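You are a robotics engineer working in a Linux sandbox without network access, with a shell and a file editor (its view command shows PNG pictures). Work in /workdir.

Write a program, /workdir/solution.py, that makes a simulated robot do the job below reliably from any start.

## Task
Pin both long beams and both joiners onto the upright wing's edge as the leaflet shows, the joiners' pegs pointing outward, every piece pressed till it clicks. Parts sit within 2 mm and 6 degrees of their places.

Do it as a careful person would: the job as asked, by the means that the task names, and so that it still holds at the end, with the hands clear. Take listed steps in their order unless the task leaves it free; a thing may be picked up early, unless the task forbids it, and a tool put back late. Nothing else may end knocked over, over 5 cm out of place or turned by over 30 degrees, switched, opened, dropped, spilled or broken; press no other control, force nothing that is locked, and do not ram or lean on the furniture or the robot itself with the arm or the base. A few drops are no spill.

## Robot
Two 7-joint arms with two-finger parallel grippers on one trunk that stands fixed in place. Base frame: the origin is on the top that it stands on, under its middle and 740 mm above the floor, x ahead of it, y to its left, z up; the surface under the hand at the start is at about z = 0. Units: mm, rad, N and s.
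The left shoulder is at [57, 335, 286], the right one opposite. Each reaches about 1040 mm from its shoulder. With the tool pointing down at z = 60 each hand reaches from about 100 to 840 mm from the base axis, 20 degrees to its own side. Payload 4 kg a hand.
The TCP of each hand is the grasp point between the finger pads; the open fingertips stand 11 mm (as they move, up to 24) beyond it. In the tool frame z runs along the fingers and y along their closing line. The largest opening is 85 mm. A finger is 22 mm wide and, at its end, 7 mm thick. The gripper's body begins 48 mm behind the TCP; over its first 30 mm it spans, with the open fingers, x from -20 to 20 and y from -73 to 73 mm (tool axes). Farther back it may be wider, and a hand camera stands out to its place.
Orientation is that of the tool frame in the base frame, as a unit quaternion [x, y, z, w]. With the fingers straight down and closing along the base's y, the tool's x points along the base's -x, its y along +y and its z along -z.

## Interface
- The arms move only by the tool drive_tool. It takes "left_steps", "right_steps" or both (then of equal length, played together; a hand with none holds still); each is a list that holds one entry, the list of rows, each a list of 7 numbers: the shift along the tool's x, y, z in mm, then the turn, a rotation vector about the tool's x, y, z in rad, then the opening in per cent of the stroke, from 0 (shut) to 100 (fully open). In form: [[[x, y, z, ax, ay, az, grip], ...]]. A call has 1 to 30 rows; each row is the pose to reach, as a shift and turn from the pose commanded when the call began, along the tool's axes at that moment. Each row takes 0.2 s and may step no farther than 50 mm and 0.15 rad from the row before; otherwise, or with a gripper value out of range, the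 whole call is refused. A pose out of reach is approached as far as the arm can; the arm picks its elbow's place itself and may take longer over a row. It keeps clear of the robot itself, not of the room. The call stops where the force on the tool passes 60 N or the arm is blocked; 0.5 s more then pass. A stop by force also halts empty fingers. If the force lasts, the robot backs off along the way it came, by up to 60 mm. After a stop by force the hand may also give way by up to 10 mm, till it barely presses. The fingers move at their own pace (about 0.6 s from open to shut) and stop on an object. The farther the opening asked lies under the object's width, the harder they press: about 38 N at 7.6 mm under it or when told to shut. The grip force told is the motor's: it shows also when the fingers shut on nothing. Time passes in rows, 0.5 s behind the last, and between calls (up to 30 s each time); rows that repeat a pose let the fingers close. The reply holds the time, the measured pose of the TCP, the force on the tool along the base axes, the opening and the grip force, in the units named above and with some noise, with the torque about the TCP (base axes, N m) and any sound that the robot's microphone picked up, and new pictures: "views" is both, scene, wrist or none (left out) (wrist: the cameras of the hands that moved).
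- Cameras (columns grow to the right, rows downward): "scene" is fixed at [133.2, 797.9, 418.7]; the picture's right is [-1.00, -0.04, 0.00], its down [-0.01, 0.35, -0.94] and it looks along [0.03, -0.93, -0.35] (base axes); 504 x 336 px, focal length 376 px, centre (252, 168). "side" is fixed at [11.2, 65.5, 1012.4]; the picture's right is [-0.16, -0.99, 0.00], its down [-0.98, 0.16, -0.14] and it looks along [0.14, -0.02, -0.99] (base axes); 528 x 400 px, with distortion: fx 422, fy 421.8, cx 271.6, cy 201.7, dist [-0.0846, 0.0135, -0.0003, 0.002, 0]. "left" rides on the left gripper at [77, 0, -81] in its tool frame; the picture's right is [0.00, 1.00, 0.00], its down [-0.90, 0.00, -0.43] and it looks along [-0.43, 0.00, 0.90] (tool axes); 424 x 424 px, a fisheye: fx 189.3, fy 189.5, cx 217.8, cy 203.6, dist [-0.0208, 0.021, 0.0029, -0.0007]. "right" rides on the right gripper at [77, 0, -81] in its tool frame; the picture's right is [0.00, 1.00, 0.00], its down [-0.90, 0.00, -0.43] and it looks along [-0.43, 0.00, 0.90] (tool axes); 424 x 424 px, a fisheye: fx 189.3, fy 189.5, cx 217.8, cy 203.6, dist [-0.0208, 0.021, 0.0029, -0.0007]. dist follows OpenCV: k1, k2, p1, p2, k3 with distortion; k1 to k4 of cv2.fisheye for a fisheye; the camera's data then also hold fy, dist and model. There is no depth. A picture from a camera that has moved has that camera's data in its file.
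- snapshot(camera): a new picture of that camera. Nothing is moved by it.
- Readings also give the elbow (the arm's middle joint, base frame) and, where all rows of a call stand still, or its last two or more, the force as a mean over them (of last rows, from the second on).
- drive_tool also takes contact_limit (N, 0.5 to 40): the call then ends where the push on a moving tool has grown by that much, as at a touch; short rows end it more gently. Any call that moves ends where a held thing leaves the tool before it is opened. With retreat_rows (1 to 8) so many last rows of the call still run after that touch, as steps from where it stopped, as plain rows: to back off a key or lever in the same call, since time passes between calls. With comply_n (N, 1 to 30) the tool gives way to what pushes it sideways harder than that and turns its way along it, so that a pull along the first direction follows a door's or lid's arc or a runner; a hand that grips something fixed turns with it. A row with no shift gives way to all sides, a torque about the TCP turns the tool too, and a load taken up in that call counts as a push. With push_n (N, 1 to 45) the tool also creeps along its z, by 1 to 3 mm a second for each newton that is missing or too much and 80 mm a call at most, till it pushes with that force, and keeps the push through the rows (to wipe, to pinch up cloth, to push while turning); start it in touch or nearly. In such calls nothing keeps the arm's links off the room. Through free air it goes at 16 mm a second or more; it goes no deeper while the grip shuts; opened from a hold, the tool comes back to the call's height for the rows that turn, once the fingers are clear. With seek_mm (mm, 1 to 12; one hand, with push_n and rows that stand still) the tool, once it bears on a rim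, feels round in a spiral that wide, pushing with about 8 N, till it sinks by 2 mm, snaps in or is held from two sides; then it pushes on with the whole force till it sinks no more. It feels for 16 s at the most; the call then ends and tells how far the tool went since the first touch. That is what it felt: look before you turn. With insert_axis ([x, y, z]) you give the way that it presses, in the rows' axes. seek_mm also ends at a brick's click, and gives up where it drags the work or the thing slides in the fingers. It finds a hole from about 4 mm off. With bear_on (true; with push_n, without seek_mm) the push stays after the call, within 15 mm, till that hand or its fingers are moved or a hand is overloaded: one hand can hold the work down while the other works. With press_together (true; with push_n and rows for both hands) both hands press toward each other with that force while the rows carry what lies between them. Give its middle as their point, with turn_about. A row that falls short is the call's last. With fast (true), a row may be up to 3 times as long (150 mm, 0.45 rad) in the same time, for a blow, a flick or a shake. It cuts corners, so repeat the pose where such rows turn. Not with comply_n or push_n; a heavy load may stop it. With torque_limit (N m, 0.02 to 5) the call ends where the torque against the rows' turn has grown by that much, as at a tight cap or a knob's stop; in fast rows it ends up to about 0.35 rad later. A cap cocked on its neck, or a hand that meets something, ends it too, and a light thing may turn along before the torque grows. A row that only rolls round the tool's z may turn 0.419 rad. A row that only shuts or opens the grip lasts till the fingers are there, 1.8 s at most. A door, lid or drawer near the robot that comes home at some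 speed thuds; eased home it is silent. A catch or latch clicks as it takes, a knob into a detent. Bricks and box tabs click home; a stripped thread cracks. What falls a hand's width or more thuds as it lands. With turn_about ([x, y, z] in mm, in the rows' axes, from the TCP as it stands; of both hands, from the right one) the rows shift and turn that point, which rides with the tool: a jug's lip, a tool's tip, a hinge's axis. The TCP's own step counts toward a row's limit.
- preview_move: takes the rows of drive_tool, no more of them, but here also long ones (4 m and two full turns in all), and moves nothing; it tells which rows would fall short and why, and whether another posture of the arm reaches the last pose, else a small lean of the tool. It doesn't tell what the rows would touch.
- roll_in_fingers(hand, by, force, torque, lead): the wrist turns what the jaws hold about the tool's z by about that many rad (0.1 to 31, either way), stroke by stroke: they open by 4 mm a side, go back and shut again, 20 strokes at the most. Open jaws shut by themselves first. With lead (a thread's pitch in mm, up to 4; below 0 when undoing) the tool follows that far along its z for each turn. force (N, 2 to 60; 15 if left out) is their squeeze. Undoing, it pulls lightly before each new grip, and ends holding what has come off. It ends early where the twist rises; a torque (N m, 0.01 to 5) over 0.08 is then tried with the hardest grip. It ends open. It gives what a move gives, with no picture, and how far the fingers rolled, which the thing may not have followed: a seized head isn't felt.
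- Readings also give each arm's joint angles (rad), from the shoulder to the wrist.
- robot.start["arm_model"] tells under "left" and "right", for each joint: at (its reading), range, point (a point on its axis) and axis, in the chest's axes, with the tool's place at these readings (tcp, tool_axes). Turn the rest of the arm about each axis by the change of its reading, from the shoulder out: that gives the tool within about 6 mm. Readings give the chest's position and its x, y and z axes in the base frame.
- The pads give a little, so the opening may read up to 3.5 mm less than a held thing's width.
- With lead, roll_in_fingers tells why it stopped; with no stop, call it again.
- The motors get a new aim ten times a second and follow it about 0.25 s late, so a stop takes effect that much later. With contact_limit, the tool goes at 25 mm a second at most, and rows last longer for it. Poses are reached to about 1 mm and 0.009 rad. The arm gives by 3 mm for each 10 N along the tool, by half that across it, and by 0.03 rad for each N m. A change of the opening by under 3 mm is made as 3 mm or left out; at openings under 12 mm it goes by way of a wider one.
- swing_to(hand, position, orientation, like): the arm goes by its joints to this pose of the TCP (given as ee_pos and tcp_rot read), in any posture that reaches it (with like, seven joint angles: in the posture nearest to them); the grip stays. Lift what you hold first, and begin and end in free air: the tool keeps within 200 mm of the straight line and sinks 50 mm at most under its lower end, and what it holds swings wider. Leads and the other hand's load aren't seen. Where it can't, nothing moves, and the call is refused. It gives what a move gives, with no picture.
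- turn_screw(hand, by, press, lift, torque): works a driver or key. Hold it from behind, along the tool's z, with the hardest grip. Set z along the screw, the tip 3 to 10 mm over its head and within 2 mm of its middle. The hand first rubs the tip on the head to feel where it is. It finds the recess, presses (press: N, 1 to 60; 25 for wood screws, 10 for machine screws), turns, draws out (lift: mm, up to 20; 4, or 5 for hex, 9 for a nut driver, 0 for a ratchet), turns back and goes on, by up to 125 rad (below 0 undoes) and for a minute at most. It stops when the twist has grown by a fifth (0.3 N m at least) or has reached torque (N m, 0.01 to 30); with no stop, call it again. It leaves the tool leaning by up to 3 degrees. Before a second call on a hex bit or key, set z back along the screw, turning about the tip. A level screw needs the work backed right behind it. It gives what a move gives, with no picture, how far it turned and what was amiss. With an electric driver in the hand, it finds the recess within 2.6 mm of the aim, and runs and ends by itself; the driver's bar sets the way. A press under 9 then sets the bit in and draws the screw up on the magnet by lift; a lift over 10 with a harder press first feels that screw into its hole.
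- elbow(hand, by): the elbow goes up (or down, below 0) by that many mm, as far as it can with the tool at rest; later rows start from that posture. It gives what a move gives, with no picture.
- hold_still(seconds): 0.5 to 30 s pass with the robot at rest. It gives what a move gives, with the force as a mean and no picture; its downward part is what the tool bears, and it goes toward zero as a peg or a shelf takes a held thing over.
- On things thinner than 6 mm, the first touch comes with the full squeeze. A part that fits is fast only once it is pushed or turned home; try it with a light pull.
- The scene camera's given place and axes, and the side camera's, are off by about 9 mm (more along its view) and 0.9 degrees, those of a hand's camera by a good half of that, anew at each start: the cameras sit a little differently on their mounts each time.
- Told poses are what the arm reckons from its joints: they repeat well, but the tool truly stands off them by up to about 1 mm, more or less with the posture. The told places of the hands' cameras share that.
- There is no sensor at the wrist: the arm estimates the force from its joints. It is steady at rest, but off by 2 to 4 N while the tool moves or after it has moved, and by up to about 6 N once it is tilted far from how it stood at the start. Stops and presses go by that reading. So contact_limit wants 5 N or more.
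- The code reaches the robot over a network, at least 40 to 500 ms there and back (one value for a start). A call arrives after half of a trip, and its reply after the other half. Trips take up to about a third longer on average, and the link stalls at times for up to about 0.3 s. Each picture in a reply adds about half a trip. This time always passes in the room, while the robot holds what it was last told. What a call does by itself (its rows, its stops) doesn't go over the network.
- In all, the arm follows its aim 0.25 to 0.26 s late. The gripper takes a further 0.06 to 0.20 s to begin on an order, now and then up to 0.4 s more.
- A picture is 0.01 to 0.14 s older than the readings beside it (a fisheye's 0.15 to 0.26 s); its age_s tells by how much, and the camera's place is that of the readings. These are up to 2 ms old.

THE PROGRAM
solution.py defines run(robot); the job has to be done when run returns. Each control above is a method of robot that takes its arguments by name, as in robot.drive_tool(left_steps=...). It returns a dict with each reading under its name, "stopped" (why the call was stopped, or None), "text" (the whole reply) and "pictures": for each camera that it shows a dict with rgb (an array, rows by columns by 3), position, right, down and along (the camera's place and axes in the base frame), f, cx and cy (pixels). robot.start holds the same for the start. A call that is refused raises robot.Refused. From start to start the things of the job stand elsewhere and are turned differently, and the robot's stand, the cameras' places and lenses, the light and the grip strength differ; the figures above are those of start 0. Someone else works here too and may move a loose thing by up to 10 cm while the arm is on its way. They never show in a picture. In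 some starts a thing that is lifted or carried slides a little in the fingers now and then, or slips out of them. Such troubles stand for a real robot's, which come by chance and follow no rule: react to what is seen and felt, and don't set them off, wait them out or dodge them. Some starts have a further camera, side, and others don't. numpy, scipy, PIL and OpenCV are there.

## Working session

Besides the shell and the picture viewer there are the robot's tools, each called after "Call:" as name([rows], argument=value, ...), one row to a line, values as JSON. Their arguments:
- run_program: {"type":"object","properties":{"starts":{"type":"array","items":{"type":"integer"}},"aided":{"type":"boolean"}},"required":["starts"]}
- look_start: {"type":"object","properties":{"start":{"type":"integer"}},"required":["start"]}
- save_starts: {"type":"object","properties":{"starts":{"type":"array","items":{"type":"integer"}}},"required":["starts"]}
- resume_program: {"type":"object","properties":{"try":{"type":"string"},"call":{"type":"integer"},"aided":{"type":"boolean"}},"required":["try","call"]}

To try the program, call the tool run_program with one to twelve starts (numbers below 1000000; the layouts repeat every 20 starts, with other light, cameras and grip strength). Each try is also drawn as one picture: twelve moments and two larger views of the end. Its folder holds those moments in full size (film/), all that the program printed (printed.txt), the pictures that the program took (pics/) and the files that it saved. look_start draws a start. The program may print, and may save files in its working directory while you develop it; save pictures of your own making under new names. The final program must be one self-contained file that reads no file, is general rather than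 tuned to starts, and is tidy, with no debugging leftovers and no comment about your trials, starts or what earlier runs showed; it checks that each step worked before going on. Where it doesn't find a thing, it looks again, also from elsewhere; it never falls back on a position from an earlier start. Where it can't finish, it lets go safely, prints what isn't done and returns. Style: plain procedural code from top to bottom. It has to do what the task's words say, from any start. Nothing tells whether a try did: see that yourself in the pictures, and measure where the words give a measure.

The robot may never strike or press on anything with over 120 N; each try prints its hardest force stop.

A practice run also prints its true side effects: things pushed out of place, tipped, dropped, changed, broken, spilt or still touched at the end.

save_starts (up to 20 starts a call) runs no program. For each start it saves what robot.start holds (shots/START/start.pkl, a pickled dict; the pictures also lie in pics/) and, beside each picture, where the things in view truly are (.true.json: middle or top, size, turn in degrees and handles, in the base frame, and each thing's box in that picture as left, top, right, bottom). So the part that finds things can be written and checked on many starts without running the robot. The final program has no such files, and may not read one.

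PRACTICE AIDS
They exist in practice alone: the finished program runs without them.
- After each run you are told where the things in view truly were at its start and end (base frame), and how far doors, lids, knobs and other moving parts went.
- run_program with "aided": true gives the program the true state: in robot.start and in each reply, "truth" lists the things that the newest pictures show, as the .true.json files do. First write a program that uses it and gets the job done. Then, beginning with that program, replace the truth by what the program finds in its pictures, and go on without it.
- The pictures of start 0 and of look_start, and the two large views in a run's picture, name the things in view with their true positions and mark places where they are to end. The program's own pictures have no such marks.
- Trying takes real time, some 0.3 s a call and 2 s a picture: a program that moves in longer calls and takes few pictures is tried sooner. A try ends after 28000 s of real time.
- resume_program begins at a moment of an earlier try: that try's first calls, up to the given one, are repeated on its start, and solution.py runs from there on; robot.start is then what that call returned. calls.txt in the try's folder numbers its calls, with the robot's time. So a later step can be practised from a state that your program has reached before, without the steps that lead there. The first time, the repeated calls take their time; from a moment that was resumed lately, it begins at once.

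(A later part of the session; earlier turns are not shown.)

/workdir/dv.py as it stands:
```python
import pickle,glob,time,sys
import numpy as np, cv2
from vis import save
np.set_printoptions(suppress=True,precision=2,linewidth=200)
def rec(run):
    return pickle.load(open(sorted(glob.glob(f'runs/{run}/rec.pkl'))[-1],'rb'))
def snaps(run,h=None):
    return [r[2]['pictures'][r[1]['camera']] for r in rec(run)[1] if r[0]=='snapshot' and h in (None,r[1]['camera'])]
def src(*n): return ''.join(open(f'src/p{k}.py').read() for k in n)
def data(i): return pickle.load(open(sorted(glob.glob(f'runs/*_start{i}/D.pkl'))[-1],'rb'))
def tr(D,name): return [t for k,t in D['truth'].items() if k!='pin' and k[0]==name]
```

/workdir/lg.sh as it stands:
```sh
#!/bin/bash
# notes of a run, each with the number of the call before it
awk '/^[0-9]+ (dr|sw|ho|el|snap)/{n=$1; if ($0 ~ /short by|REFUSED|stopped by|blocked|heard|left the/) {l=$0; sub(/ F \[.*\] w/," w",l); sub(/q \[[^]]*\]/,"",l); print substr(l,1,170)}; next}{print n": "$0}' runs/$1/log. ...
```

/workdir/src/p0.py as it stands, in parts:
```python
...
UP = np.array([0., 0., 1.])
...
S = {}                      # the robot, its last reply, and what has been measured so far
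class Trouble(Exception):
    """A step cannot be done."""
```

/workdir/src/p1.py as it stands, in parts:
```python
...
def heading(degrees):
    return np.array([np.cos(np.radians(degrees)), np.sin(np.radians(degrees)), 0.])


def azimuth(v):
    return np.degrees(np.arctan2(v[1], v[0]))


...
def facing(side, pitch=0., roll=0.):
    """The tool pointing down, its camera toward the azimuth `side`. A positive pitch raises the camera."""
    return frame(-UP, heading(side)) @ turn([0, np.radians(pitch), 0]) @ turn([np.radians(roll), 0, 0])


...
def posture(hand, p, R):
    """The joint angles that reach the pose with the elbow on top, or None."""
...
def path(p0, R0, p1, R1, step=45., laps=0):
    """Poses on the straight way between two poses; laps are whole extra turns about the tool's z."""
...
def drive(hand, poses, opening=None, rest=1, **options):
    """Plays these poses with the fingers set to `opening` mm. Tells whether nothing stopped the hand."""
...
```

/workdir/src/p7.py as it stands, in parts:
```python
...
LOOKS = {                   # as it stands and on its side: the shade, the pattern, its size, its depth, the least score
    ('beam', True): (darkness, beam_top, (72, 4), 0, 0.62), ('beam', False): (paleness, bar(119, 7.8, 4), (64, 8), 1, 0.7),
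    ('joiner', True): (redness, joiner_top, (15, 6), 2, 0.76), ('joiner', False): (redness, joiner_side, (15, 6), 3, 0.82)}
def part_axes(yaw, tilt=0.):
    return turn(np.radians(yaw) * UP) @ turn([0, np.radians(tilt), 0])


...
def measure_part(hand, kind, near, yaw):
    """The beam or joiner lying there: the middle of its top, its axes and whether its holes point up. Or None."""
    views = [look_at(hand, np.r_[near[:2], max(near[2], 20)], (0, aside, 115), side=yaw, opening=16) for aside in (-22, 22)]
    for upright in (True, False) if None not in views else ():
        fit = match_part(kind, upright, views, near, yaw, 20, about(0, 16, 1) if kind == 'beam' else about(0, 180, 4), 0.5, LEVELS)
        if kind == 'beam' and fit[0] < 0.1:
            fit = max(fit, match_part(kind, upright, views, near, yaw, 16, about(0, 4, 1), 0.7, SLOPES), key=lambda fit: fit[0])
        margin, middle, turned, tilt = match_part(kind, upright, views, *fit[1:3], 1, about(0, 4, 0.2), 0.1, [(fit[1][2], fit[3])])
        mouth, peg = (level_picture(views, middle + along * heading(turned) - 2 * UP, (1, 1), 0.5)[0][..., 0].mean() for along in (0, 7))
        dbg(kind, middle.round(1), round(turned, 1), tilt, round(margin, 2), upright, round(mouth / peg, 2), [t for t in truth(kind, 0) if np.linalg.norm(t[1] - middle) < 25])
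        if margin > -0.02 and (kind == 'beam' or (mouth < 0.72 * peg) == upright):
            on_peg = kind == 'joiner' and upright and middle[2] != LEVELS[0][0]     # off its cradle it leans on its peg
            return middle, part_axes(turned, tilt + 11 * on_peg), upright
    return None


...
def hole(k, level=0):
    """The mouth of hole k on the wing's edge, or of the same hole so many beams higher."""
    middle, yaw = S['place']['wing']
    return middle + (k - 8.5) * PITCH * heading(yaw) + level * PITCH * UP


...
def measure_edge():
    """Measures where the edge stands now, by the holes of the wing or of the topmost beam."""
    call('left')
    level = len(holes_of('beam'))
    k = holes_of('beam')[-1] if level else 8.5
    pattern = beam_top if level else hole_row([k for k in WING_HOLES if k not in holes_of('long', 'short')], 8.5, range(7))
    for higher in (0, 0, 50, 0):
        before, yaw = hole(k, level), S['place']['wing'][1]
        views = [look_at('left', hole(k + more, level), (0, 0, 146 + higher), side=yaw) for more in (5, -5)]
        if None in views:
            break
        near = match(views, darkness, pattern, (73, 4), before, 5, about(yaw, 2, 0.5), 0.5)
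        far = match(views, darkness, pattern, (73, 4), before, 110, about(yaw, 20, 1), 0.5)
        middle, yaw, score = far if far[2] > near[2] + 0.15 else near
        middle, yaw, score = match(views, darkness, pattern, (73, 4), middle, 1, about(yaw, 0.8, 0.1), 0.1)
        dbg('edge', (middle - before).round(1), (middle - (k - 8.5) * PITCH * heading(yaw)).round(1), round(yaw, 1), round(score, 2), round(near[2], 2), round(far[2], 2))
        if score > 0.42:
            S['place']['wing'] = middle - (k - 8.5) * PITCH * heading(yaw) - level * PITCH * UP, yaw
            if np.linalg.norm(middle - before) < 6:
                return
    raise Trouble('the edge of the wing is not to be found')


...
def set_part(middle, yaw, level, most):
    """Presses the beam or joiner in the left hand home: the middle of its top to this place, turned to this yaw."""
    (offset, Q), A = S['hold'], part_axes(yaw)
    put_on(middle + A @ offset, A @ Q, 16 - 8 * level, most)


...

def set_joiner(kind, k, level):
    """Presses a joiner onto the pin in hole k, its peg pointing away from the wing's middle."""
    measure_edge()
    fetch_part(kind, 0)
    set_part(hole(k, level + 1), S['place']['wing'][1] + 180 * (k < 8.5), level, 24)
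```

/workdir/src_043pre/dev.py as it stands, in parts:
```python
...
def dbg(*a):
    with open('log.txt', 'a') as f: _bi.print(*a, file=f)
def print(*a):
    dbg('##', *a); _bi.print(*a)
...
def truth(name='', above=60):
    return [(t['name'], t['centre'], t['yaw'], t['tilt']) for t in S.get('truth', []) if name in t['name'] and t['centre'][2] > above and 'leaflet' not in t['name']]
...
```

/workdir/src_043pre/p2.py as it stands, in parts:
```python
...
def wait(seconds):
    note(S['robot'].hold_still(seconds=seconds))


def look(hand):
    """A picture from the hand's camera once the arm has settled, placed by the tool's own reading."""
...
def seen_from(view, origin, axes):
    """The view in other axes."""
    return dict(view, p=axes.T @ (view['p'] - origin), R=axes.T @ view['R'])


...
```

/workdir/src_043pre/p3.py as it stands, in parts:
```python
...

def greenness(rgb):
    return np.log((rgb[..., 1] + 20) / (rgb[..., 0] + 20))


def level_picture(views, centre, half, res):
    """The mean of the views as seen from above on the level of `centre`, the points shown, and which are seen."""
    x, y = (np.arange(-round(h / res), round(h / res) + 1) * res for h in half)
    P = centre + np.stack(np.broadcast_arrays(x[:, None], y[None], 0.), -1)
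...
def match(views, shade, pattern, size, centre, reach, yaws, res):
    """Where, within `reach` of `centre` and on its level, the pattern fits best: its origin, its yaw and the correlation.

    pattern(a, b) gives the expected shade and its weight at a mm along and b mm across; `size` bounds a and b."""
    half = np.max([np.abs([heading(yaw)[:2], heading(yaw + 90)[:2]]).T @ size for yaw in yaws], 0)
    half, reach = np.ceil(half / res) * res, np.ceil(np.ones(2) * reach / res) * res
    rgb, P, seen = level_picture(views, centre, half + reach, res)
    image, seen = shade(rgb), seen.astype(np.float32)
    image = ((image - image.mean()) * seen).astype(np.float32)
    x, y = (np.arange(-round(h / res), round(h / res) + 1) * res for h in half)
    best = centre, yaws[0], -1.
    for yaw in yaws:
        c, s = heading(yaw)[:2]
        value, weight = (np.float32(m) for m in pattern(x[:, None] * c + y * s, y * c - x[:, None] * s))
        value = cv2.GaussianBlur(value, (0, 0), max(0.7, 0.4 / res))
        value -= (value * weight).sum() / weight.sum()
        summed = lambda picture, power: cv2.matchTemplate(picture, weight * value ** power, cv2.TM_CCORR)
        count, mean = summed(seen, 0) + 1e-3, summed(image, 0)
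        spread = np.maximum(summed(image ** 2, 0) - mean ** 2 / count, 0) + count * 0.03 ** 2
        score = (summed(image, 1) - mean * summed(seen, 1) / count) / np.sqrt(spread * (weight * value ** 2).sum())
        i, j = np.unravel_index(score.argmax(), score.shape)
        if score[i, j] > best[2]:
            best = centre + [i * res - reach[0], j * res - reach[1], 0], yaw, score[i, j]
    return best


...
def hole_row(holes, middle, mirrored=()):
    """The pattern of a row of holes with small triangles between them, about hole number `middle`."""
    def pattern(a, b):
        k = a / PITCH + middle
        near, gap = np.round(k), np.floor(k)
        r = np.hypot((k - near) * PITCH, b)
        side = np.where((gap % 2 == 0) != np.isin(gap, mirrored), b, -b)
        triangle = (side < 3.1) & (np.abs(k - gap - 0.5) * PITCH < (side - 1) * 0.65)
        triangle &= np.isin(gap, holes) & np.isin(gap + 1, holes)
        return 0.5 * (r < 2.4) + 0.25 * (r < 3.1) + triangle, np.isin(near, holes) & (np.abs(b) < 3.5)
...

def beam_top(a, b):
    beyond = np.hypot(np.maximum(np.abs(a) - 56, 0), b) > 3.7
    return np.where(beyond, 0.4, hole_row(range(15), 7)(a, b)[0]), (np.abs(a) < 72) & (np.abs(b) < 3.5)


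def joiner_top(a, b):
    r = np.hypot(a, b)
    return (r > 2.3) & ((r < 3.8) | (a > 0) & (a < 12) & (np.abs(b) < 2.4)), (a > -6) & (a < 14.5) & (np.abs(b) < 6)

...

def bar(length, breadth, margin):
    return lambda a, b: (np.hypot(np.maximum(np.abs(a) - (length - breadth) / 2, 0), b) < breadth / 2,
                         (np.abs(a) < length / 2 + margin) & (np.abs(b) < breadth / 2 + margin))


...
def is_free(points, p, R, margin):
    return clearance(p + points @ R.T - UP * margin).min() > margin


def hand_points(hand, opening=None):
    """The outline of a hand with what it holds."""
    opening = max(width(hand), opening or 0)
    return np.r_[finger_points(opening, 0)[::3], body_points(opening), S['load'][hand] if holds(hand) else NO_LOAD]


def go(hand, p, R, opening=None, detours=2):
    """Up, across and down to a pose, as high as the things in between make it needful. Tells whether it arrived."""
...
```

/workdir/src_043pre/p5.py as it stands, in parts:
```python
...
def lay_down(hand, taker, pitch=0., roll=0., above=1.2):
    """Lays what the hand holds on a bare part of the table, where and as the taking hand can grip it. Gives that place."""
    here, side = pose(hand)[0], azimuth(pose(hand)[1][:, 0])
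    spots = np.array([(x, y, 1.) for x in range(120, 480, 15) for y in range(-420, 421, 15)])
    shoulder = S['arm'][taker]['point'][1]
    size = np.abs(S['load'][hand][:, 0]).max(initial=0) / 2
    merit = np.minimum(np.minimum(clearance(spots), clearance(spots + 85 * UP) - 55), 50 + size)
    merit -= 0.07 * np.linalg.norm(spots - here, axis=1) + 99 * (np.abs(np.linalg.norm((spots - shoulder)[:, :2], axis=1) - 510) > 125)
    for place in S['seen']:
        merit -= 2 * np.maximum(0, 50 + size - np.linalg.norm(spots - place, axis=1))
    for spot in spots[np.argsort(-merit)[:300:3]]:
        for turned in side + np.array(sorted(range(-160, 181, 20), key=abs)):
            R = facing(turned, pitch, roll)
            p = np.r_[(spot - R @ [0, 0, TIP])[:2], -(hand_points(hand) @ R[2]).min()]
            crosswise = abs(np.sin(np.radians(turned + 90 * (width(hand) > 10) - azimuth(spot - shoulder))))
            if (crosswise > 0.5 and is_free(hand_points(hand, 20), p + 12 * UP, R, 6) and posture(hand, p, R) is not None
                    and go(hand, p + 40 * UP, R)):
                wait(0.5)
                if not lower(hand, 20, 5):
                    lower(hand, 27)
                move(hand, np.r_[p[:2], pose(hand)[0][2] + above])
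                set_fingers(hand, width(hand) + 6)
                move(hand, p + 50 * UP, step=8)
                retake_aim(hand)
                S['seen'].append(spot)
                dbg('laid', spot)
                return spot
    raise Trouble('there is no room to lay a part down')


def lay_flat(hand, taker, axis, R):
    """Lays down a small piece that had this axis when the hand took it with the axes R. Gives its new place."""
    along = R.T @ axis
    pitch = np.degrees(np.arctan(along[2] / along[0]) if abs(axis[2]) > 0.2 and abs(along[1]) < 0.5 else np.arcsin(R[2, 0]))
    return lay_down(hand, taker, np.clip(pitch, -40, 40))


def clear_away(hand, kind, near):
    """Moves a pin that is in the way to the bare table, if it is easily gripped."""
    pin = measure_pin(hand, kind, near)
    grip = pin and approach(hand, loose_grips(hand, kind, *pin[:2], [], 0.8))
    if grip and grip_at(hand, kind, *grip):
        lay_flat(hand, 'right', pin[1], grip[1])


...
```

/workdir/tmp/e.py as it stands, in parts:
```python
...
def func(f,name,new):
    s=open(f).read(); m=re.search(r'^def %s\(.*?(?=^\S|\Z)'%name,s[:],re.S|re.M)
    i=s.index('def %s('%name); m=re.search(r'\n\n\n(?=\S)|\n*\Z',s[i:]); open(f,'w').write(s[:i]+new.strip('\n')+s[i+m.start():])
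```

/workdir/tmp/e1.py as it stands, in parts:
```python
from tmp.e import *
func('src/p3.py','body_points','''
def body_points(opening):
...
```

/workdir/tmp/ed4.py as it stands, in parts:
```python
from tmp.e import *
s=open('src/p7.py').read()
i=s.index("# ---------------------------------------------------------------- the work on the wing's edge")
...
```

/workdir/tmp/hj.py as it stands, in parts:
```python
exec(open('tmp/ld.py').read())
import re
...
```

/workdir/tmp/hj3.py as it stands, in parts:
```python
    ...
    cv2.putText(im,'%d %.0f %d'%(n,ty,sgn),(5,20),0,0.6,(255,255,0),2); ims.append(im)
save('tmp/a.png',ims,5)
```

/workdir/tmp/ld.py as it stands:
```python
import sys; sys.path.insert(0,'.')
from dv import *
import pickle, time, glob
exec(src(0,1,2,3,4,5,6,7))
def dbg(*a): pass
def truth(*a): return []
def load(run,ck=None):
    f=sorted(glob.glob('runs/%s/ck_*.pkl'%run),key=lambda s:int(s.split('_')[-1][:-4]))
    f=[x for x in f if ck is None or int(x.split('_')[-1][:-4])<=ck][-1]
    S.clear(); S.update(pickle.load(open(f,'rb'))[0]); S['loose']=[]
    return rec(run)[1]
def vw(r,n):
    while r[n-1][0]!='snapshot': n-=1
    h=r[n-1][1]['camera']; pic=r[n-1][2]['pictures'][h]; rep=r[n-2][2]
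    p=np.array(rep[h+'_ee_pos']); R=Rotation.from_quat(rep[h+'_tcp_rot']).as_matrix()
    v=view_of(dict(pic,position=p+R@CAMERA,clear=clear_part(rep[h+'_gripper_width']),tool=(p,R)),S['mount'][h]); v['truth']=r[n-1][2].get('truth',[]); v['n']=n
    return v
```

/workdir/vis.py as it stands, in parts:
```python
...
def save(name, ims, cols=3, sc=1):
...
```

```bash
cd /workdir; cat > tmp/ed5.py <<'EOF'
from tmp.e import *
rep('src/p3.py','''    pattern(a, b) gives the expected shade and its weight at a mm along and b mm across; `size` bounds a and b."""''',
'''    pattern(a, b), or each of several, gives the expected shade and its weight at a mm along and b mm across;
    `size` bounds a and b."""''')
rep('src/p3.py','''    for yaw in yaws:
        c, s = heading(yaw)[:2]
        value, weight = (np.float32(m) for m in pattern(''','''    for yaw, draw in product(yaws, np.atleast_1d(pattern)):
        c, s = heading(yaw)[:2]
        value, weight = (np.float32(m) for m in draw(''')
func('src/p3.py','beam_top','''
def beam_top(a, b):
    beyond = np.hypot(np.maximum(np.abs(a) - 56, 0), b) > 3.7
    return np.where(beyond, 0.4, hole_row(range(15), 7)(a, b)[0]), (np.abs(a) < 72) & (np.abs(b) < 3.5)


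BEAM_FACES = beam_top, lambda a, b: beam_top(a, -b)
''')
rep('src/p3.py','''def greenness(rgb):
    return np.log((rgb[..., 1] + 20) / (rgb[..., 0] + 20))
''','''def greenness(rgb):
    return np.log((rgb[..., 1] + 20) / (rgb[..., 0] + 20))


def deep_red(rgb):
    return np.clip(-greenness(rgb), 0.2, 0.55)
''')
rep('src/p3.py','''def bar(length''','''def peg_end(a, b):
    return (a < 0) & (np.abs(b) < 2.4), (a > -5) & (a < 3) & (np.abs(b) < 4.5)


def bar(length''')
rep('src/p7.py',"(darkness, beam_top, (72, 4), 0, 0.62)","(darkness, BEAM_FACES, (72, 4), 0, 0.62)")
rep('src/p7.py',"pattern = beam_top if level else","pattern = BEAM_FACES if level else")
rep('src/p7.py',"return middle, part_axes(turned, tilt + 11 * on_peg), upright","return middle + 0.6 * on_peg * UP, part_axes(turned, tilt + 10 * on_peg), upright")
func('src/p7.py','set_joiner','''
def joiner_turn():
    """Sees by how many degrees the joiner's round end has turned between the fingers of the left hand."""
    view = look('left')
    (p, R), (offset, Q) = view['tool'], S['hold']
    view = seen_from(dict(view, clear=np.ones((424, 424), bool)), p - R @ Q.T @ offset, R @ Q.T)
    tip, _, score = match([view], deep_red, peg_end, (5, 5), np.array([12.5, 0, -4]), 4, [0.], 0.1)
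    turned = np.degrees(tip[1] / 11.2)
    dbg('joiner turn', tip.round(1), round(turned, 1), round(score, 2), [round((t[2] - azimuth((R @ Q.T)[:, 0]) + 90) % 180 - 90) for t in truth('joiner', 25) if t[1][2] < 100])
    return turned if score > 0.7 and abs(turned) > 3 else 0.


def set_joiner(kind, k, level):
    """Presses a joiner onto the pin in hole k, its peg pointing away from the wing's middle."""
    measure_edge()
    fetch_part(kind, 0)
    set_part(hole(k, level + 1), S['place']['wing'][1] + 180 * (k < 8.5) - joiner_turn(), level, 24)
''')
rep('src/p5.py',"                S['seen'].append(spot)\n","")
rep('src/p5.py',"        lay_flat(hand, 'right', pin[1], grip[1])","        S['seen'].append(lay_flat(hand, 'right', pin[1], grip[1]))")
EOF
python -c "exec(open('tmp/ed5.py').read())"
cat > ex22.py <<'EOF'


_fetch_part = fetch_part
def fetch_part(kind, along):
    _fetch_part(kind, along)
    if S.setdefault('dropped', -1) < len(S['done']):
        S['dropped'] = len(S['done'])
        rng = np.random.default_rng(len(S['robot'].rec))
        tray, wing = S['place']['beam tray'][0], S['place']['wing']
        for _ in range(20):
            s = rng.uniform(-0.2, 0.6)
            at = (tray + s * (wing[0] - tray)) * [1, 1, 0] + [rng.uniform(-60, 60), 0, rng.uniform(70, 150)]
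            R = facing(wing[1] + rng.uniform(-25, 25))
            if is_free(hand_points('left', 20), at, R, 8) and posture('left', at, R) is not None and go('left', at, R):
                break
        dbg('drop at', at.round())
        drive('left', path(at, R, at + [0, 12, 12], R, 6), 16)
        wait(1.)
        raise Trouble('dropped on purpose')
EOF
./mk.sh ex22.py
```

```text
(no output)
```

Call:
run_program(starts=[21,24,25,26,28,31], aided=true)

```text
start 21: the program ran to its end; ended at 3400 s after 1718 calls; force stops 0; side effects: none; picture: runs/044_start21/film.png
truly, at the start (base frame, mm): long pin middle [266.0, 277.0, 8.0], turned 49.0 degrees; long beam middle [226.0, -271.0, 16.0], turned -97.0 degrees; long beam middle [265.0, -275.0, 16.0], turned -97.0 degrees; joiner middle [193.0, -233.0, 16.0], turned -96.0 degrees; joiner middle [185.0, -303.0, 16.0], turned -96.0 degrees; wing leaflet middle [490.0, 31.0, 133.0], turned -73.0 degrees; upright wing middle [200.0, -10.0, 58.0], turned -90.0 degrees; pin tray middle [220.0, 230.0, 10.0], turned -90.0 degrees; slotted holder middle [200.0, -10.0, 19.0], turned -90.0 degrees; beam tray middle [229.0, -271.0, 7.0], turned -96.0 degrees
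truly, at the end (base frame, mm): long pin middle [200.0, 61.0, 105.0], turned 14.0 degrees; short pin middle [200.0, 38.0, 110.0], turned 49.0 degrees; long beam middle [200.0, 6.0, 106.0], turned -90.0 degrees; long beam middle [200.0, -18.0, 114.0], turned 90.0 degrees; joiner middle [200.0, -79.0, 106.0], turned -90.0 degrees; joiner middle [200.0, 66.0, 114.0], turned 87.0 degrees
All ten pieces have clicked home.

start 24: the program ran to its end; ended at 2813 s after 1482 calls; force stops 0; side effects: none; picture: runs/044_start24/film.png
truly, at the start (base frame, mm): long pin middle [310.0, 265.0, 8.0], turned 7.0 degrees; long pin middle [225.0, 359.0, 8.0], turned -50.0 degrees; short pin middle [240.0, 255.0, 8.0], turned 170.0 degrees; long beam middle [276.0, -160.0, 16.0], turned -90.0 degrees; long beam middle [316.0, -160.0, 16.0], turned -90.0 degrees; joiner middle [240.0, -126.0, 16.0], turned -90.0 degrees; wing leaflet middle [561.0, 43.0, 133.0], turned -79.0 degrees; upright wing middle [250.0, 90.0, 58.0], turned -90.0 degrees; slotted holder middle [250.0, 90.0, 19.0], turned -90.0 degrees; pin tray middle [262.0, 326.0, 10.0], turned -93.0 degrees; beam tray middle [280.0, -160.0, 7.0], turned -90.0 degrees
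truly, at the end (base frame, mm): long pin middle [375.0, 83.0, 3.0], turned 176.0 degrees; long pin middle [252.0, 151.0, 131.0], turned 123.0 degrees; long beam middle [276.0, -160.0, 16.0], turned -90.0 degrees; long beam middle [316.0, -160.0, 16.0], turned -90.0 degrees; pin tray middle [262.0, 328.0, 10.0], turned -93.0 degrees
Stopped, since the edge of the wing is not to be found. Not done: the right long pin, the short pin left of the notch, the short pin right of the notch, the lower beam, the right joiner, the left short pin in the lower beam, the right short pin in the lower beam, the upper beam, the left joiner.

start 25: the program ran to its end; ended at 8088 s after 3855 calls; force stops 0; side effects: none; picture: runs/044_start25/film.png
truly, at the start (base frame, mm): long pin middle [149.0, 219.0, 3.0], turned 166.0 degrees; long pin middle [265.0, 202.0, 8.0], turned 3.0 degrees; short pin middle [298.0, 187.0, 3.0], turned -112.0 degrees; short pin middle [149.0, 141.0, 3.0], turned 180.0 degrees; long beam middle [224.0, -339.0, 16.0], turned -100.0 degrees; long beam middle [264.0, -346.0, 16.0], turned -100.0 degrees; joiner middle [194.0, -300.0, 16.0], turned -99.0 degrees; joiner middle [182.0, -369.0, 16.0], turned -99.0 degrees; wing leaflet middle [527.0, -59.0, 133.0], turned -88.0 degrees; upright wing middle [200.0, -60.0, 58.0], turned -90.0 degrees; pin tray middle [221.0, 193.0, 10.0], turned -91.0 degrees; beam tray middle [228.0, -340.0, 7.0], turned -99.0 degrees; slotted holder middle [200.0, -60.0, 19.0], turned -90.0 degrees
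truly, at the end (base frame, mm): long beam middle [196.0, -22.0, 106.0], turned -89.0 degrees; long beam middle [150.0, -197.0, 4.0], turned -95.0 degrees; joiner middle [289.0, -172.0, 14.0], turned -96.0 degrees; joiner middle [315.0, -25.0, 4.0], turned -88.0 degrees
Stopped, since a part does not click. Not done: the right joiner, the left short pin in the lower beam, the right short pin in the lower beam, the upper beam, the left joiner.

start 26: the program ran to its end; ended at 2627 s after 1220 calls; force stops 0; side effects: none; picture: runs/044_start26/film.png
truly, at the start (base frame, mm): long pin middle [364.0, 314.0, 3.0], turned 156.0 degrees; long pin middle [222.0, 184.0, 3.0], turned -79.0 degrees; short pin middle [219.0, 257.0, 8.0], turned 32.0 degrees; short pin middle [340.0, 393.0, 3.0], turned 122.0 degrees; short pin middle [275.0, 211.0, 8.0], turned -16.0 degrees; short pin middle [219.0, 342.0, 8.0], turned 164.0 degrees; long beam middle [277.0, -210.0, 16.0], turned -90.0 degrees; long beam middle [317.0, -210.0, 16.0], turned -90.0 degrees; joiner middle [240.0, -176.0, 16.0], turned -90.0 degrees; joiner middle [240.0, -246.0, 16.0], turned -90.0 degrees; wing leaflet middle [547.0, -11.0, 133.0], turned -86.0 degrees; upright wing middle [250.0, 40.0, 58.0], turned -90.0 degrees; beam tray middle [280.0, -210.0, 7.0], turned -90.0 degrees; pin tray middle [270.0, 280.0, 10.0], turned -90.0 degrees; slotted holder middle [250.0, 40.0, 19.0], turned -90.0 degrees
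truly, at the end (base frame, mm): long pin middle [250.0, 112.0, 106.0], turned -160.0 degrees; long pin middle [250.0, -24.0, 106.0], turned -24.0 degrees; long beam middle [250.0, 56.0, 106.0], turned -90.0 degrees; long beam middle [250.0, 32.0, 114.0], turned 90.0 degrees; joiner middle [250.0, -28.0, 106.0], turned -90.0 degrees; joiner middle [250.0, 117.0, 114.0], turned 92.0 degrees
All ten pieces have clicked home.

start 28: the program ran to its end; ended at 5928 s after 2651 calls; force stops 0; side effects: none; picture: runs/044_start28/film.png
truly, at the start (base frame, mm): long pin middle [273.0, 269.0, 8.0], turned 106.0 degrees; long pin middle [318.0, 342.0, 10.0], turned -125.0 degrees; short pin middle [183.0, 302.0, 3.0], turned 120.0 degrees; short pin middle [177.0, 153.0, 3.0], turned -153.0 degrees; long beam middle [276.0, -210.0, 16.0], turned -90.0 degrees; long beam middle [316.0, -210.0, 16.0], turned -90.0 degrees; joiner middle [240.0, -176.0, 16.0], turned -90.0 degrees; wing leaflet middle [509.0, 165.0, 133.0], turned -88.0 degrees; upright wing middle [250.0, 40.0, 58.0], turned -90.0 degrees; slotted holder middle [250.0, 40.0, 19.0], turned -90.0 degrees; pin tray middle [275.0, 283.0, 10.0], turned -82.0 degrees; beam tray middle [280.0, -210.0, 7.0], turned -90.0 degrees
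truly, at the end (base frame, mm): long pin middle [250.0, -24.0, 106.0], turned 160.0 degrees; long pin middle [250.0, 112.0, 106.0], turned -75.0 degrees; long beam middle [250.0, 56.0, 106.0], turned 90.0 degrees; long beam middle [250.0, 32.0, 114.0], turned -90.0 degrees
Stopped, since no joiner is to be found. Not done: the left joiner.

start 31: the program ran to its end; ended at 5047 s after 2460 calls; force stops 0; side effects: none; picture: runs/044_start31/film.png
truly, at the start (base frame, mm): long pin middle [134.0, 194.0, 3.0], turned 47.0 degrees; long pin middle [283.0, 199.0, 3.0], turned -168.0 degrees; short pin middle [245.0, 233.0, 3.0], turned 106.0 degrees; short pin middle [269.0, 196.0, 8.0], turned 7.0 degrees; short pin middle [167.0, 121.0, 12.0], turned 51.0 degrees; long beam middle [226.0, -360.0, 16.0], turned -90.0 degrees; long beam middle [266.0, -360.0, 16.0], turned -90.0 degrees; joiner middle [190.0, -326.0, 16.0], turned -90.0 degrees; joiner middle [190.0, -396.0, 16.0], turned -90.0 degrees; wing leaflet middle [480.0, -106.0, 133.0], turned -105.0 degrees; upright wing middle [200.0, -110.0, 58.0], turned -90.0 degrees; pin tray middle [225.0, 132.0, 10.0], turned -84.0 degrees; beam tray middle [230.0, -360.0, 7.0], turned -90.0 degrees; slotted holder middle [200.0, -110.0, 19.0], turned -90.0 degrees
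truly, at the end (base frame, mm): long beam middle [200.0, -94.0, 106.0], turned -90.0 degrees; long beam middle [200.0, -118.0, 114.0], turned -90.0 degrees; beam tray middle [230.0, -360.0, 7.0], turned -90.0 degrees
Stopped, since no joiner is to be found. Not done: the left joiner.
```

```bash
cd /workdir; ./lg.sh 044_start24 | grep -v "fits" | grep "CK ===== the right long" -B12 -A48 | cut -c1-150
```

```text
140: low swing 210
149: meet [-1.1 -0.3 2.3]
151: both 4.8 6.4
157: held l long pin [ 0.4 -0.9 26.2] 37 52
160: held l long pin [ 0.7 -0.2 26. ] 37 52
160: in hand [0.5 0.7] 0.67 [13.4 -0.6] 0 0.96 4.8
168: held l long pin [-0.2 0.5 25.6] 125 0
171: held l long pin [-0.5 -0.1 26.1] 125 0
171: edge [-0.1 -0.3 0. ] [250.6 93.9 102. ] -90 0.78 0.76 0.76
177: down (0,0) [0.3 0.2 4.8] [-1.5 0.8 1.7] 4.8
185 drL 364 2 [251.2,162.3,132.7] w 4.8 q heard: snap
185: pushed -1.6 [ 0.7 -0.2 1. ] [-1.3 1.1 6.4] 4.8
188: CK ===== the right long pin 188
195: pin tray (array([262.65930413,327.16440054,19. ]),(-93.45)) 0.86 [('pin tray',[262,328,10],-93,0)]
210: pin long [310.7 266.5 7.8] [-0.07 0.98 -0.16] 0.97 [([310,267,8],7,93)]
210: others [] []
210: grip risk 0.32 side 177 pitch 0 open 28 [303.7 267. 29.7]
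215: touch True [ 0.3 0.4 -1.3]
218: width 24
218: elbow 43 [ 0.9 1.2 -0.8 1. 0.7 1.3 1.5]
226: laid [360. 150. 1.]
230: elbow 40 [ 1.4 1.1 0.8 1. -0.8 1.3 -2.5]
237: pin long [366.3 152.5 2.2] [-0.34 0.93 -0.12] 0.97 [([366,153,3],21,93)]
237: others [] []
237: grip risk 0.00 side -70 pitch 0 open 12 [362.9 161.9 24.7]
237: reseat -0.22 [ 1.1 1.1 0.2 0.9 -0.2 1.2 -2.5] [ 0.9 0.9 0. 1.8 -2.3 0.5 -0.4] False
237: low swing 90
242: collar -0.159 53
245: collar -0.236 53
248: collar -0.343 53
248: grip risk 0.00 side 110 pitch 0 open 12 [369.7 143.1 24.7]
254: touch True [ 0.2 -0.5 -0.3]
257: width 6.1
264: meet [-0.1 -0.1 2.6]
266: both 4.8 6.1
272: held l long pin [ 0.3 -1.2 26. ] -10 52
275: held l long pin [-0.1 -0.6 26.5] -10 52
275: in hand [-1.5 0.8] 0.66 [15.7 -0.6] 0 0.95 4.8
276: elbow 68 [ 0.2 0.9 -0.9 1.9 -0.6 0.3 1.2]
283: held l long pin [-0.5 0.6 25.8] 77 0
286: held l long pin [-1. 0.6 25.7] 77 0
286: edge [0.1 0.4 0. ] [250.7 94.3 102. ] -90 0.75 0.75 0.75
292: down (0,0) [0.3 0.6 5.2] [-0.7 0.5 1.7] 4.8
303: pushed -3.6 [ 0.9 -2.1 4.4] [-1.2 0.6 18.6] 4.8
307: down (0.9,0) [-0. -1.2 4.7] [-1. 0.1 2.1] 4.8
318: pushed -4.1 [ 0.9 -4.5 2.7] [-1.7 -1.6 18.7] 4.8
322: down (-0.9,0) [0.4 1.2 3.8] [-0.4 -0.1 1.3] 4.8
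336: pushed -7.4 [ 0.7 1.2 -0.4] [-1.7 3.8 18.4] 4.8
337: TROUBLE a part does not click
337: reseat -0.22 [ 0.4 0.5 -0.8 2. 0.4 0.8 0.1] [ 0.3 0.6 0. 2.2 -1.5 0.6 2.6] True
337: low swing 210
346: laid [375. 30. 1.]
354: pin tray (array([262.45930413,327.86440054,19. ]),(-93.45)) 0.87 [('pin tray',[262,328,10],-93,0)]
380: pin long [149. 125.9 5. ] [0. 0. 1.] 0 []
392: pin long [236.7 167.9 21.2] [0.74 0.63 0.23] 0.85 []
406: pin long [374.6 47.3 1.9] [ 0.01 0.98 -0.22] 0.97 [([374,47,3],-11,93)]
406: others [] []
406: grip risk 0.00 side -91 pitch 0 open 12 [374.8 57.3 24.7]
409: collar -0.183 53
412: collar -0.349 52
412: grip risk 0.00 side 89 pitch 0 open 12 [374.5 37.3 24.7]
```

```bash
cd /workdir; ./lg.sh 044_start24 | grep -v "fits" | awk -F: '$1>412' | grep -E "in hand|edge|down|pushed|TROUBLE|heard|held l|##" | cut -c1-130 | head -60; cat > tmp/v2.py <<'EOF'
exec(open('tmp/ld.py').read())
r=load(sys.argv[1]); ims=[]
for n in map(int,sys.argv[2:]):
    v=vw(r,n); im=v['rgb'].copy(); cv2.putText(im,str(v['n']),(5,20),0,0.7,(255,0,0),2); ims.append(im)
save('tmp/a.png',ims,3)
EOF
python tmp/v2.py 044_start24 157 272 275
```

```text
437: held l long pin [-0.1 -0.4 26.2] 35 53
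440: held l long pin [ 0.4 -0.7 26. ] 35 53
440: in hand [0.1 0.3] 0.69 [13.5 -0.2] 0 0.96 4.8
448: held l long pin [-1. 0.5 25.8] 123 0
451: held l long pin [-0.6 0. 26.2] 124 0
451: edge [1.5 4.3 0. ] [252.2 98.6 102. ] -91 0.28 0.28 0.33
454: held l long pin [-1. 0.5 25. ] 124 0
457: held l long pin [-0.2 -0.1 25.6] 124 0
457: edge [1.1 4.5 0. ] [251.8 98.8 102. ] -90.6 0.31 0.3 0.32
460: held l long pin [-0.6 0.6 25. ] 124 0
463: held l long pin [-0.1 0.3 26.1] 124 0
463: edge [ 0.8 -3.3 0. ] [251.5 91. 102. ] -89.2 0.3 0.3 0.4
466: held l long pin [-0.7 0.3 25.5] 124 0
469: held l long pin [-0.9 0.3 26. ] 124 0
469: edge [1.3 4.8 0. ] [252. 99.1 102. ] -90.6 0.3 0.29 0.32
469: TROUBLE the edge of the wing is not to be found
531: held l long pin [-0.7 -0.7 26.4] -71 52
534: held l long pin [ 0.3 -0.7 26.3] -72 52
534: in hand [0.1 0.5] 0.7 [14. 0.3] 0 0.96 4.8
542: held l long pin [-1.4 0.6 26.3] -9 0
545: held l long pin [-0.9 1. 26. ] -9 0
545: edge [1.4 4.7 0. ] [252.1 99. 102. ] -90.6 0.3 0.29 0.32
548: held l long pin [-0.8 0. 25.7] -9 0
551: held l long pin [-1.1 0.3 26.4] -9 0
551: edge [1.5 4.2 0. ] [252.2 98.5 102. ] -91 0.31 0.31 0.31
554: held l long pin [-0.9 0.4 25.5] -10 0
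557: held l long pin [-1.2 0.5 26.2] -10 0
557: edge [ 0.6 -4.4 0. ] [251.3 89.9 102. ] -89 0.29 0.3 0.37
560: held l long pin [-0.8 0.3 26. ] -10 0
563: held l long pin [-0.9 0. 26.4] -10 0
563: edge [1.4 4. 0. ] [252.1 98.3 102. ] -90.6 0.31 0.31 0.31
563: TROUBLE the edge of the wing is not to be found
667: held l long pin [-0.1 -0.3 25.4] -10 52
670: held l long pin [-0.2 -0.3 26. ] -10 52
670: in hand [0.4 0.5] 0.7 [13.4 -0.4] 0 0.96 4.8
678: held l long pin [-0.3 0.7 25.5] 76 1
681: held l long pin [ 0. 0.4 26. ] 76 0
681: edge [1.5 4.3 0. ] [252.2 98.6 102. ] -90.6 0.32 0.31 0.33
684: held l long pin [ 0. 0.9 26.4] 76 0
687: held l long pin [-0.3 -0.1 26.4] 76 0
687: edge [ 0.1 -4.7 0. ] [250.8 89.6 102. ] -89.6 0.28 0.28 0.32
690: held l long pin [-0.4 1. 26.4] 76 0
693: held l long pin [-0.1 0.4 26.2] 76 0
693: edge [1.1 4.6 0. ] [251.8 98.9 102. ] -89.6 0.3 0.3 0.36
696: held l long pin [-0.3 0.7 26.2] 76 0
699: held l long pin [ 0.1 0.7 25.7] 75 1
699: edge [1.4 4.5 0. ] [252.1 98.8 102. ] -90.6 0.29 0.29 0.32
699: TROUBLE the edge of the wing is not to be found
798: held l long pin [-0.7 -0.6 26.6] 133 52
801: held l long pin [ 0. -0.3 26.4] 133 52
801: in hand [-0.1 0.8] 0.69 [14.2 0.6] 0 0.94 4.8
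809: held l long pin [-1.3 -0.2 26.6] -161 1
812: held l long pin [-1.4 -0.1 26.2] -161 1
812: edge [1.1 5. 0. ] [251.8 99.3 102. ] -90.6 0.29 0.29 0.32
815: held l long pin [-1.3 0.7 26. ] -161 1
818: held l long pin [-1. 0.9 26.4] -161 1
818: edge [1.7 4.5 0. ] [252.4 98.8 102. ] -91 0.32 0.31 0.32
821: held l long pin [-0.7 1.2 26.4] -162 1
824: held l long pin [-1.3 0.2 25.9] -162 1
824: edge [ 1.3 -1.1 0. ] [252. 93.2 102. ] -90 0.29 0.29 0.37
```

```bash
cd /workdir; python tmp/v2.py 044_start24 157 272 275 286 448 451; python - <<'EOF'
exec(open('tmp/ld.py').read())
r=load('044_start24')
for n in (286,448,451):
    print(n,[(t['name'],t['centre'],t['yaw'],t['tilt']) for t in vw(r,n)['truth'] if t['name'] in('upright wing','slotted holder','long pin')])
for n in range(318,348):
    name,kw,rep=r[n-1]
    if name in('drive_tool','swing_to'): print(n,name,rep['left_ee_pos'],rep['left_wrist_force'],rep['left_gripper_width'],rep['stopped'])
EOF
```

```text
286 [('long pin', [246.0, 212.0, 149.0], 77.0, 0), ('long pin', [250.0, 162.0, 107.0], 127.0, 1), ('upright wing', [250.0, 90.0, 58.0], -90.0, 0), ('slotted holder', [250.0, 90.0, 19.0], -90.0, 0)]
448 [('long pin', [246.0, 133.0, 150.0], 123.0, 0), ('long pin', [252.0, 151.0, 131.0], 123.0, 1), ('upright wing', [247.0, 79.0, 82.0], -94.0, 0), ('slotted holder', [250.0, 90.0, 19.0], -90.0, 0)]
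451 [('long pin', [246.0, 212.0, 149.0], 124.0, 0), ('long pin', [252.0, 151.0, 131.0], 123.0, 1), ('upright wing', [247.0, 79.0, 82.0], -94.0, 0), ('slotted holder', [250.0, 90.0, 19.0], -90.0, 0)]
318 drive_tool [251.6, 22.4, 136.7] [-1.7, -1.6, 18.7] 4.8 None
319 drive_tool [250.2, 26.2, 145.3] [-1.2, 0.3, 1.7] 4.8 None
320 drive_tool [250.4, 28.1, 145.5] [-0.9, 0.4, 1.9] 4.8 None
322 drive_tool [251.1, 28.1, 137.8] [-0.4, -0.1, 1.3] 4.8 stopped in row 8 (left hand): the force on the tool changed by as much as was asked; the commanded pose now lies on the row's line, as far along as the tool got
323 drive_tool [251.2, 28.2, 137.7] [-0.4, 0.3, 3.4] 4.8 None
324 drive_tool [251.2, 28.1, 137.7] [-0.4, 0.2, 3.4] 4.8 None
325 drive_tool [251.0, 28.0, 137.6] [-0.4, 0.8, 5.8] 4.8 None
326 drive_tool [251.4, 27.9, 137.6] [-0.6, 1.2, 8.1] 4.8 None
327 drive_tool [251.0, 27.8, 137.5] [-0.6, 1.9, 10.6] 4.8 None
328 drive_tool [251.0, 27.7, 137.5] [-0.6, 1.7, 10.4] 4.8 None
329 drive_tool [251.7, 27.6, 137.4] [-0.8, 2.4, 13.1] 4.8 None
330 drive_tool [251.5, 27.2, 137.1] [-0.7, 2.4, 14.6] 4.8 None
331 drive_tool [251.0, 28.3, 133.8] [-1.0, 1.8, 8.6] 4.8 None
332 drive_tool [251.2, 28.3, 133.8] [-1.2, 2.2, 11.0] 4.8 None
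333 drive_tool [251.4, 28.2, 133.8] [-1.4, 2.9, 13.5] 4.8 None
334 drive_tool [251.1, 28.2, 133.7] [-0.5, 3.4, 15.9] 4.8 None
335 drive_tool [251.1, 28.2, 133.7] [-0.7, 3.4, 15.8] 4.8 None
336 drive_tool [251.4, 28.1, 133.6] [-1.7, 3.8, 18.4] 4.8 None
337 drive_tool [250.0, 27.4, 145.3] [-1.1, 0.5, -0.1] 4.8 None
338 drive_tool [250.2, 28.0, 210.3] [-0.5, -0.4, 0.4] 4.8 None
339 swing_to [375.0, 43.7, 209.6] [0.0, 1.6, 3.4] 4.5 None
340 drive_tool [374.9, 44.6, 72.9] [-1.0, 0.2, 2.2] 4.5 None
342 drive_tool [375.0, 44.1, 52.9] [-0.3, -0.6, 1.5] 4.5 None
343 drive_tool [375.0, 43.9, 33.9] [-0.7, 0.2, 3.7] 4.5 stopped in row 15 (left hand): the force on the tool changed by as much as was asked; the commanded pose now lies on the row's line, as far along as the tool got
344 drive_tool [374.9, 43.8, 35.1] [-0.6, -0.2, 2.8] 4.5 None
345 drive_tool [374.9, 43.8, 35.1] [-0.6, -0.2, 2.8] 10.9 None
346 drive_tool [374.6, 43.9, 82.6] [-0.2, 0.7, 2.5] 10.9 None
347 drive_tool [375.5, 44.1, 120.0] [0.7, 0.9, 2.6] 10.9 None
```

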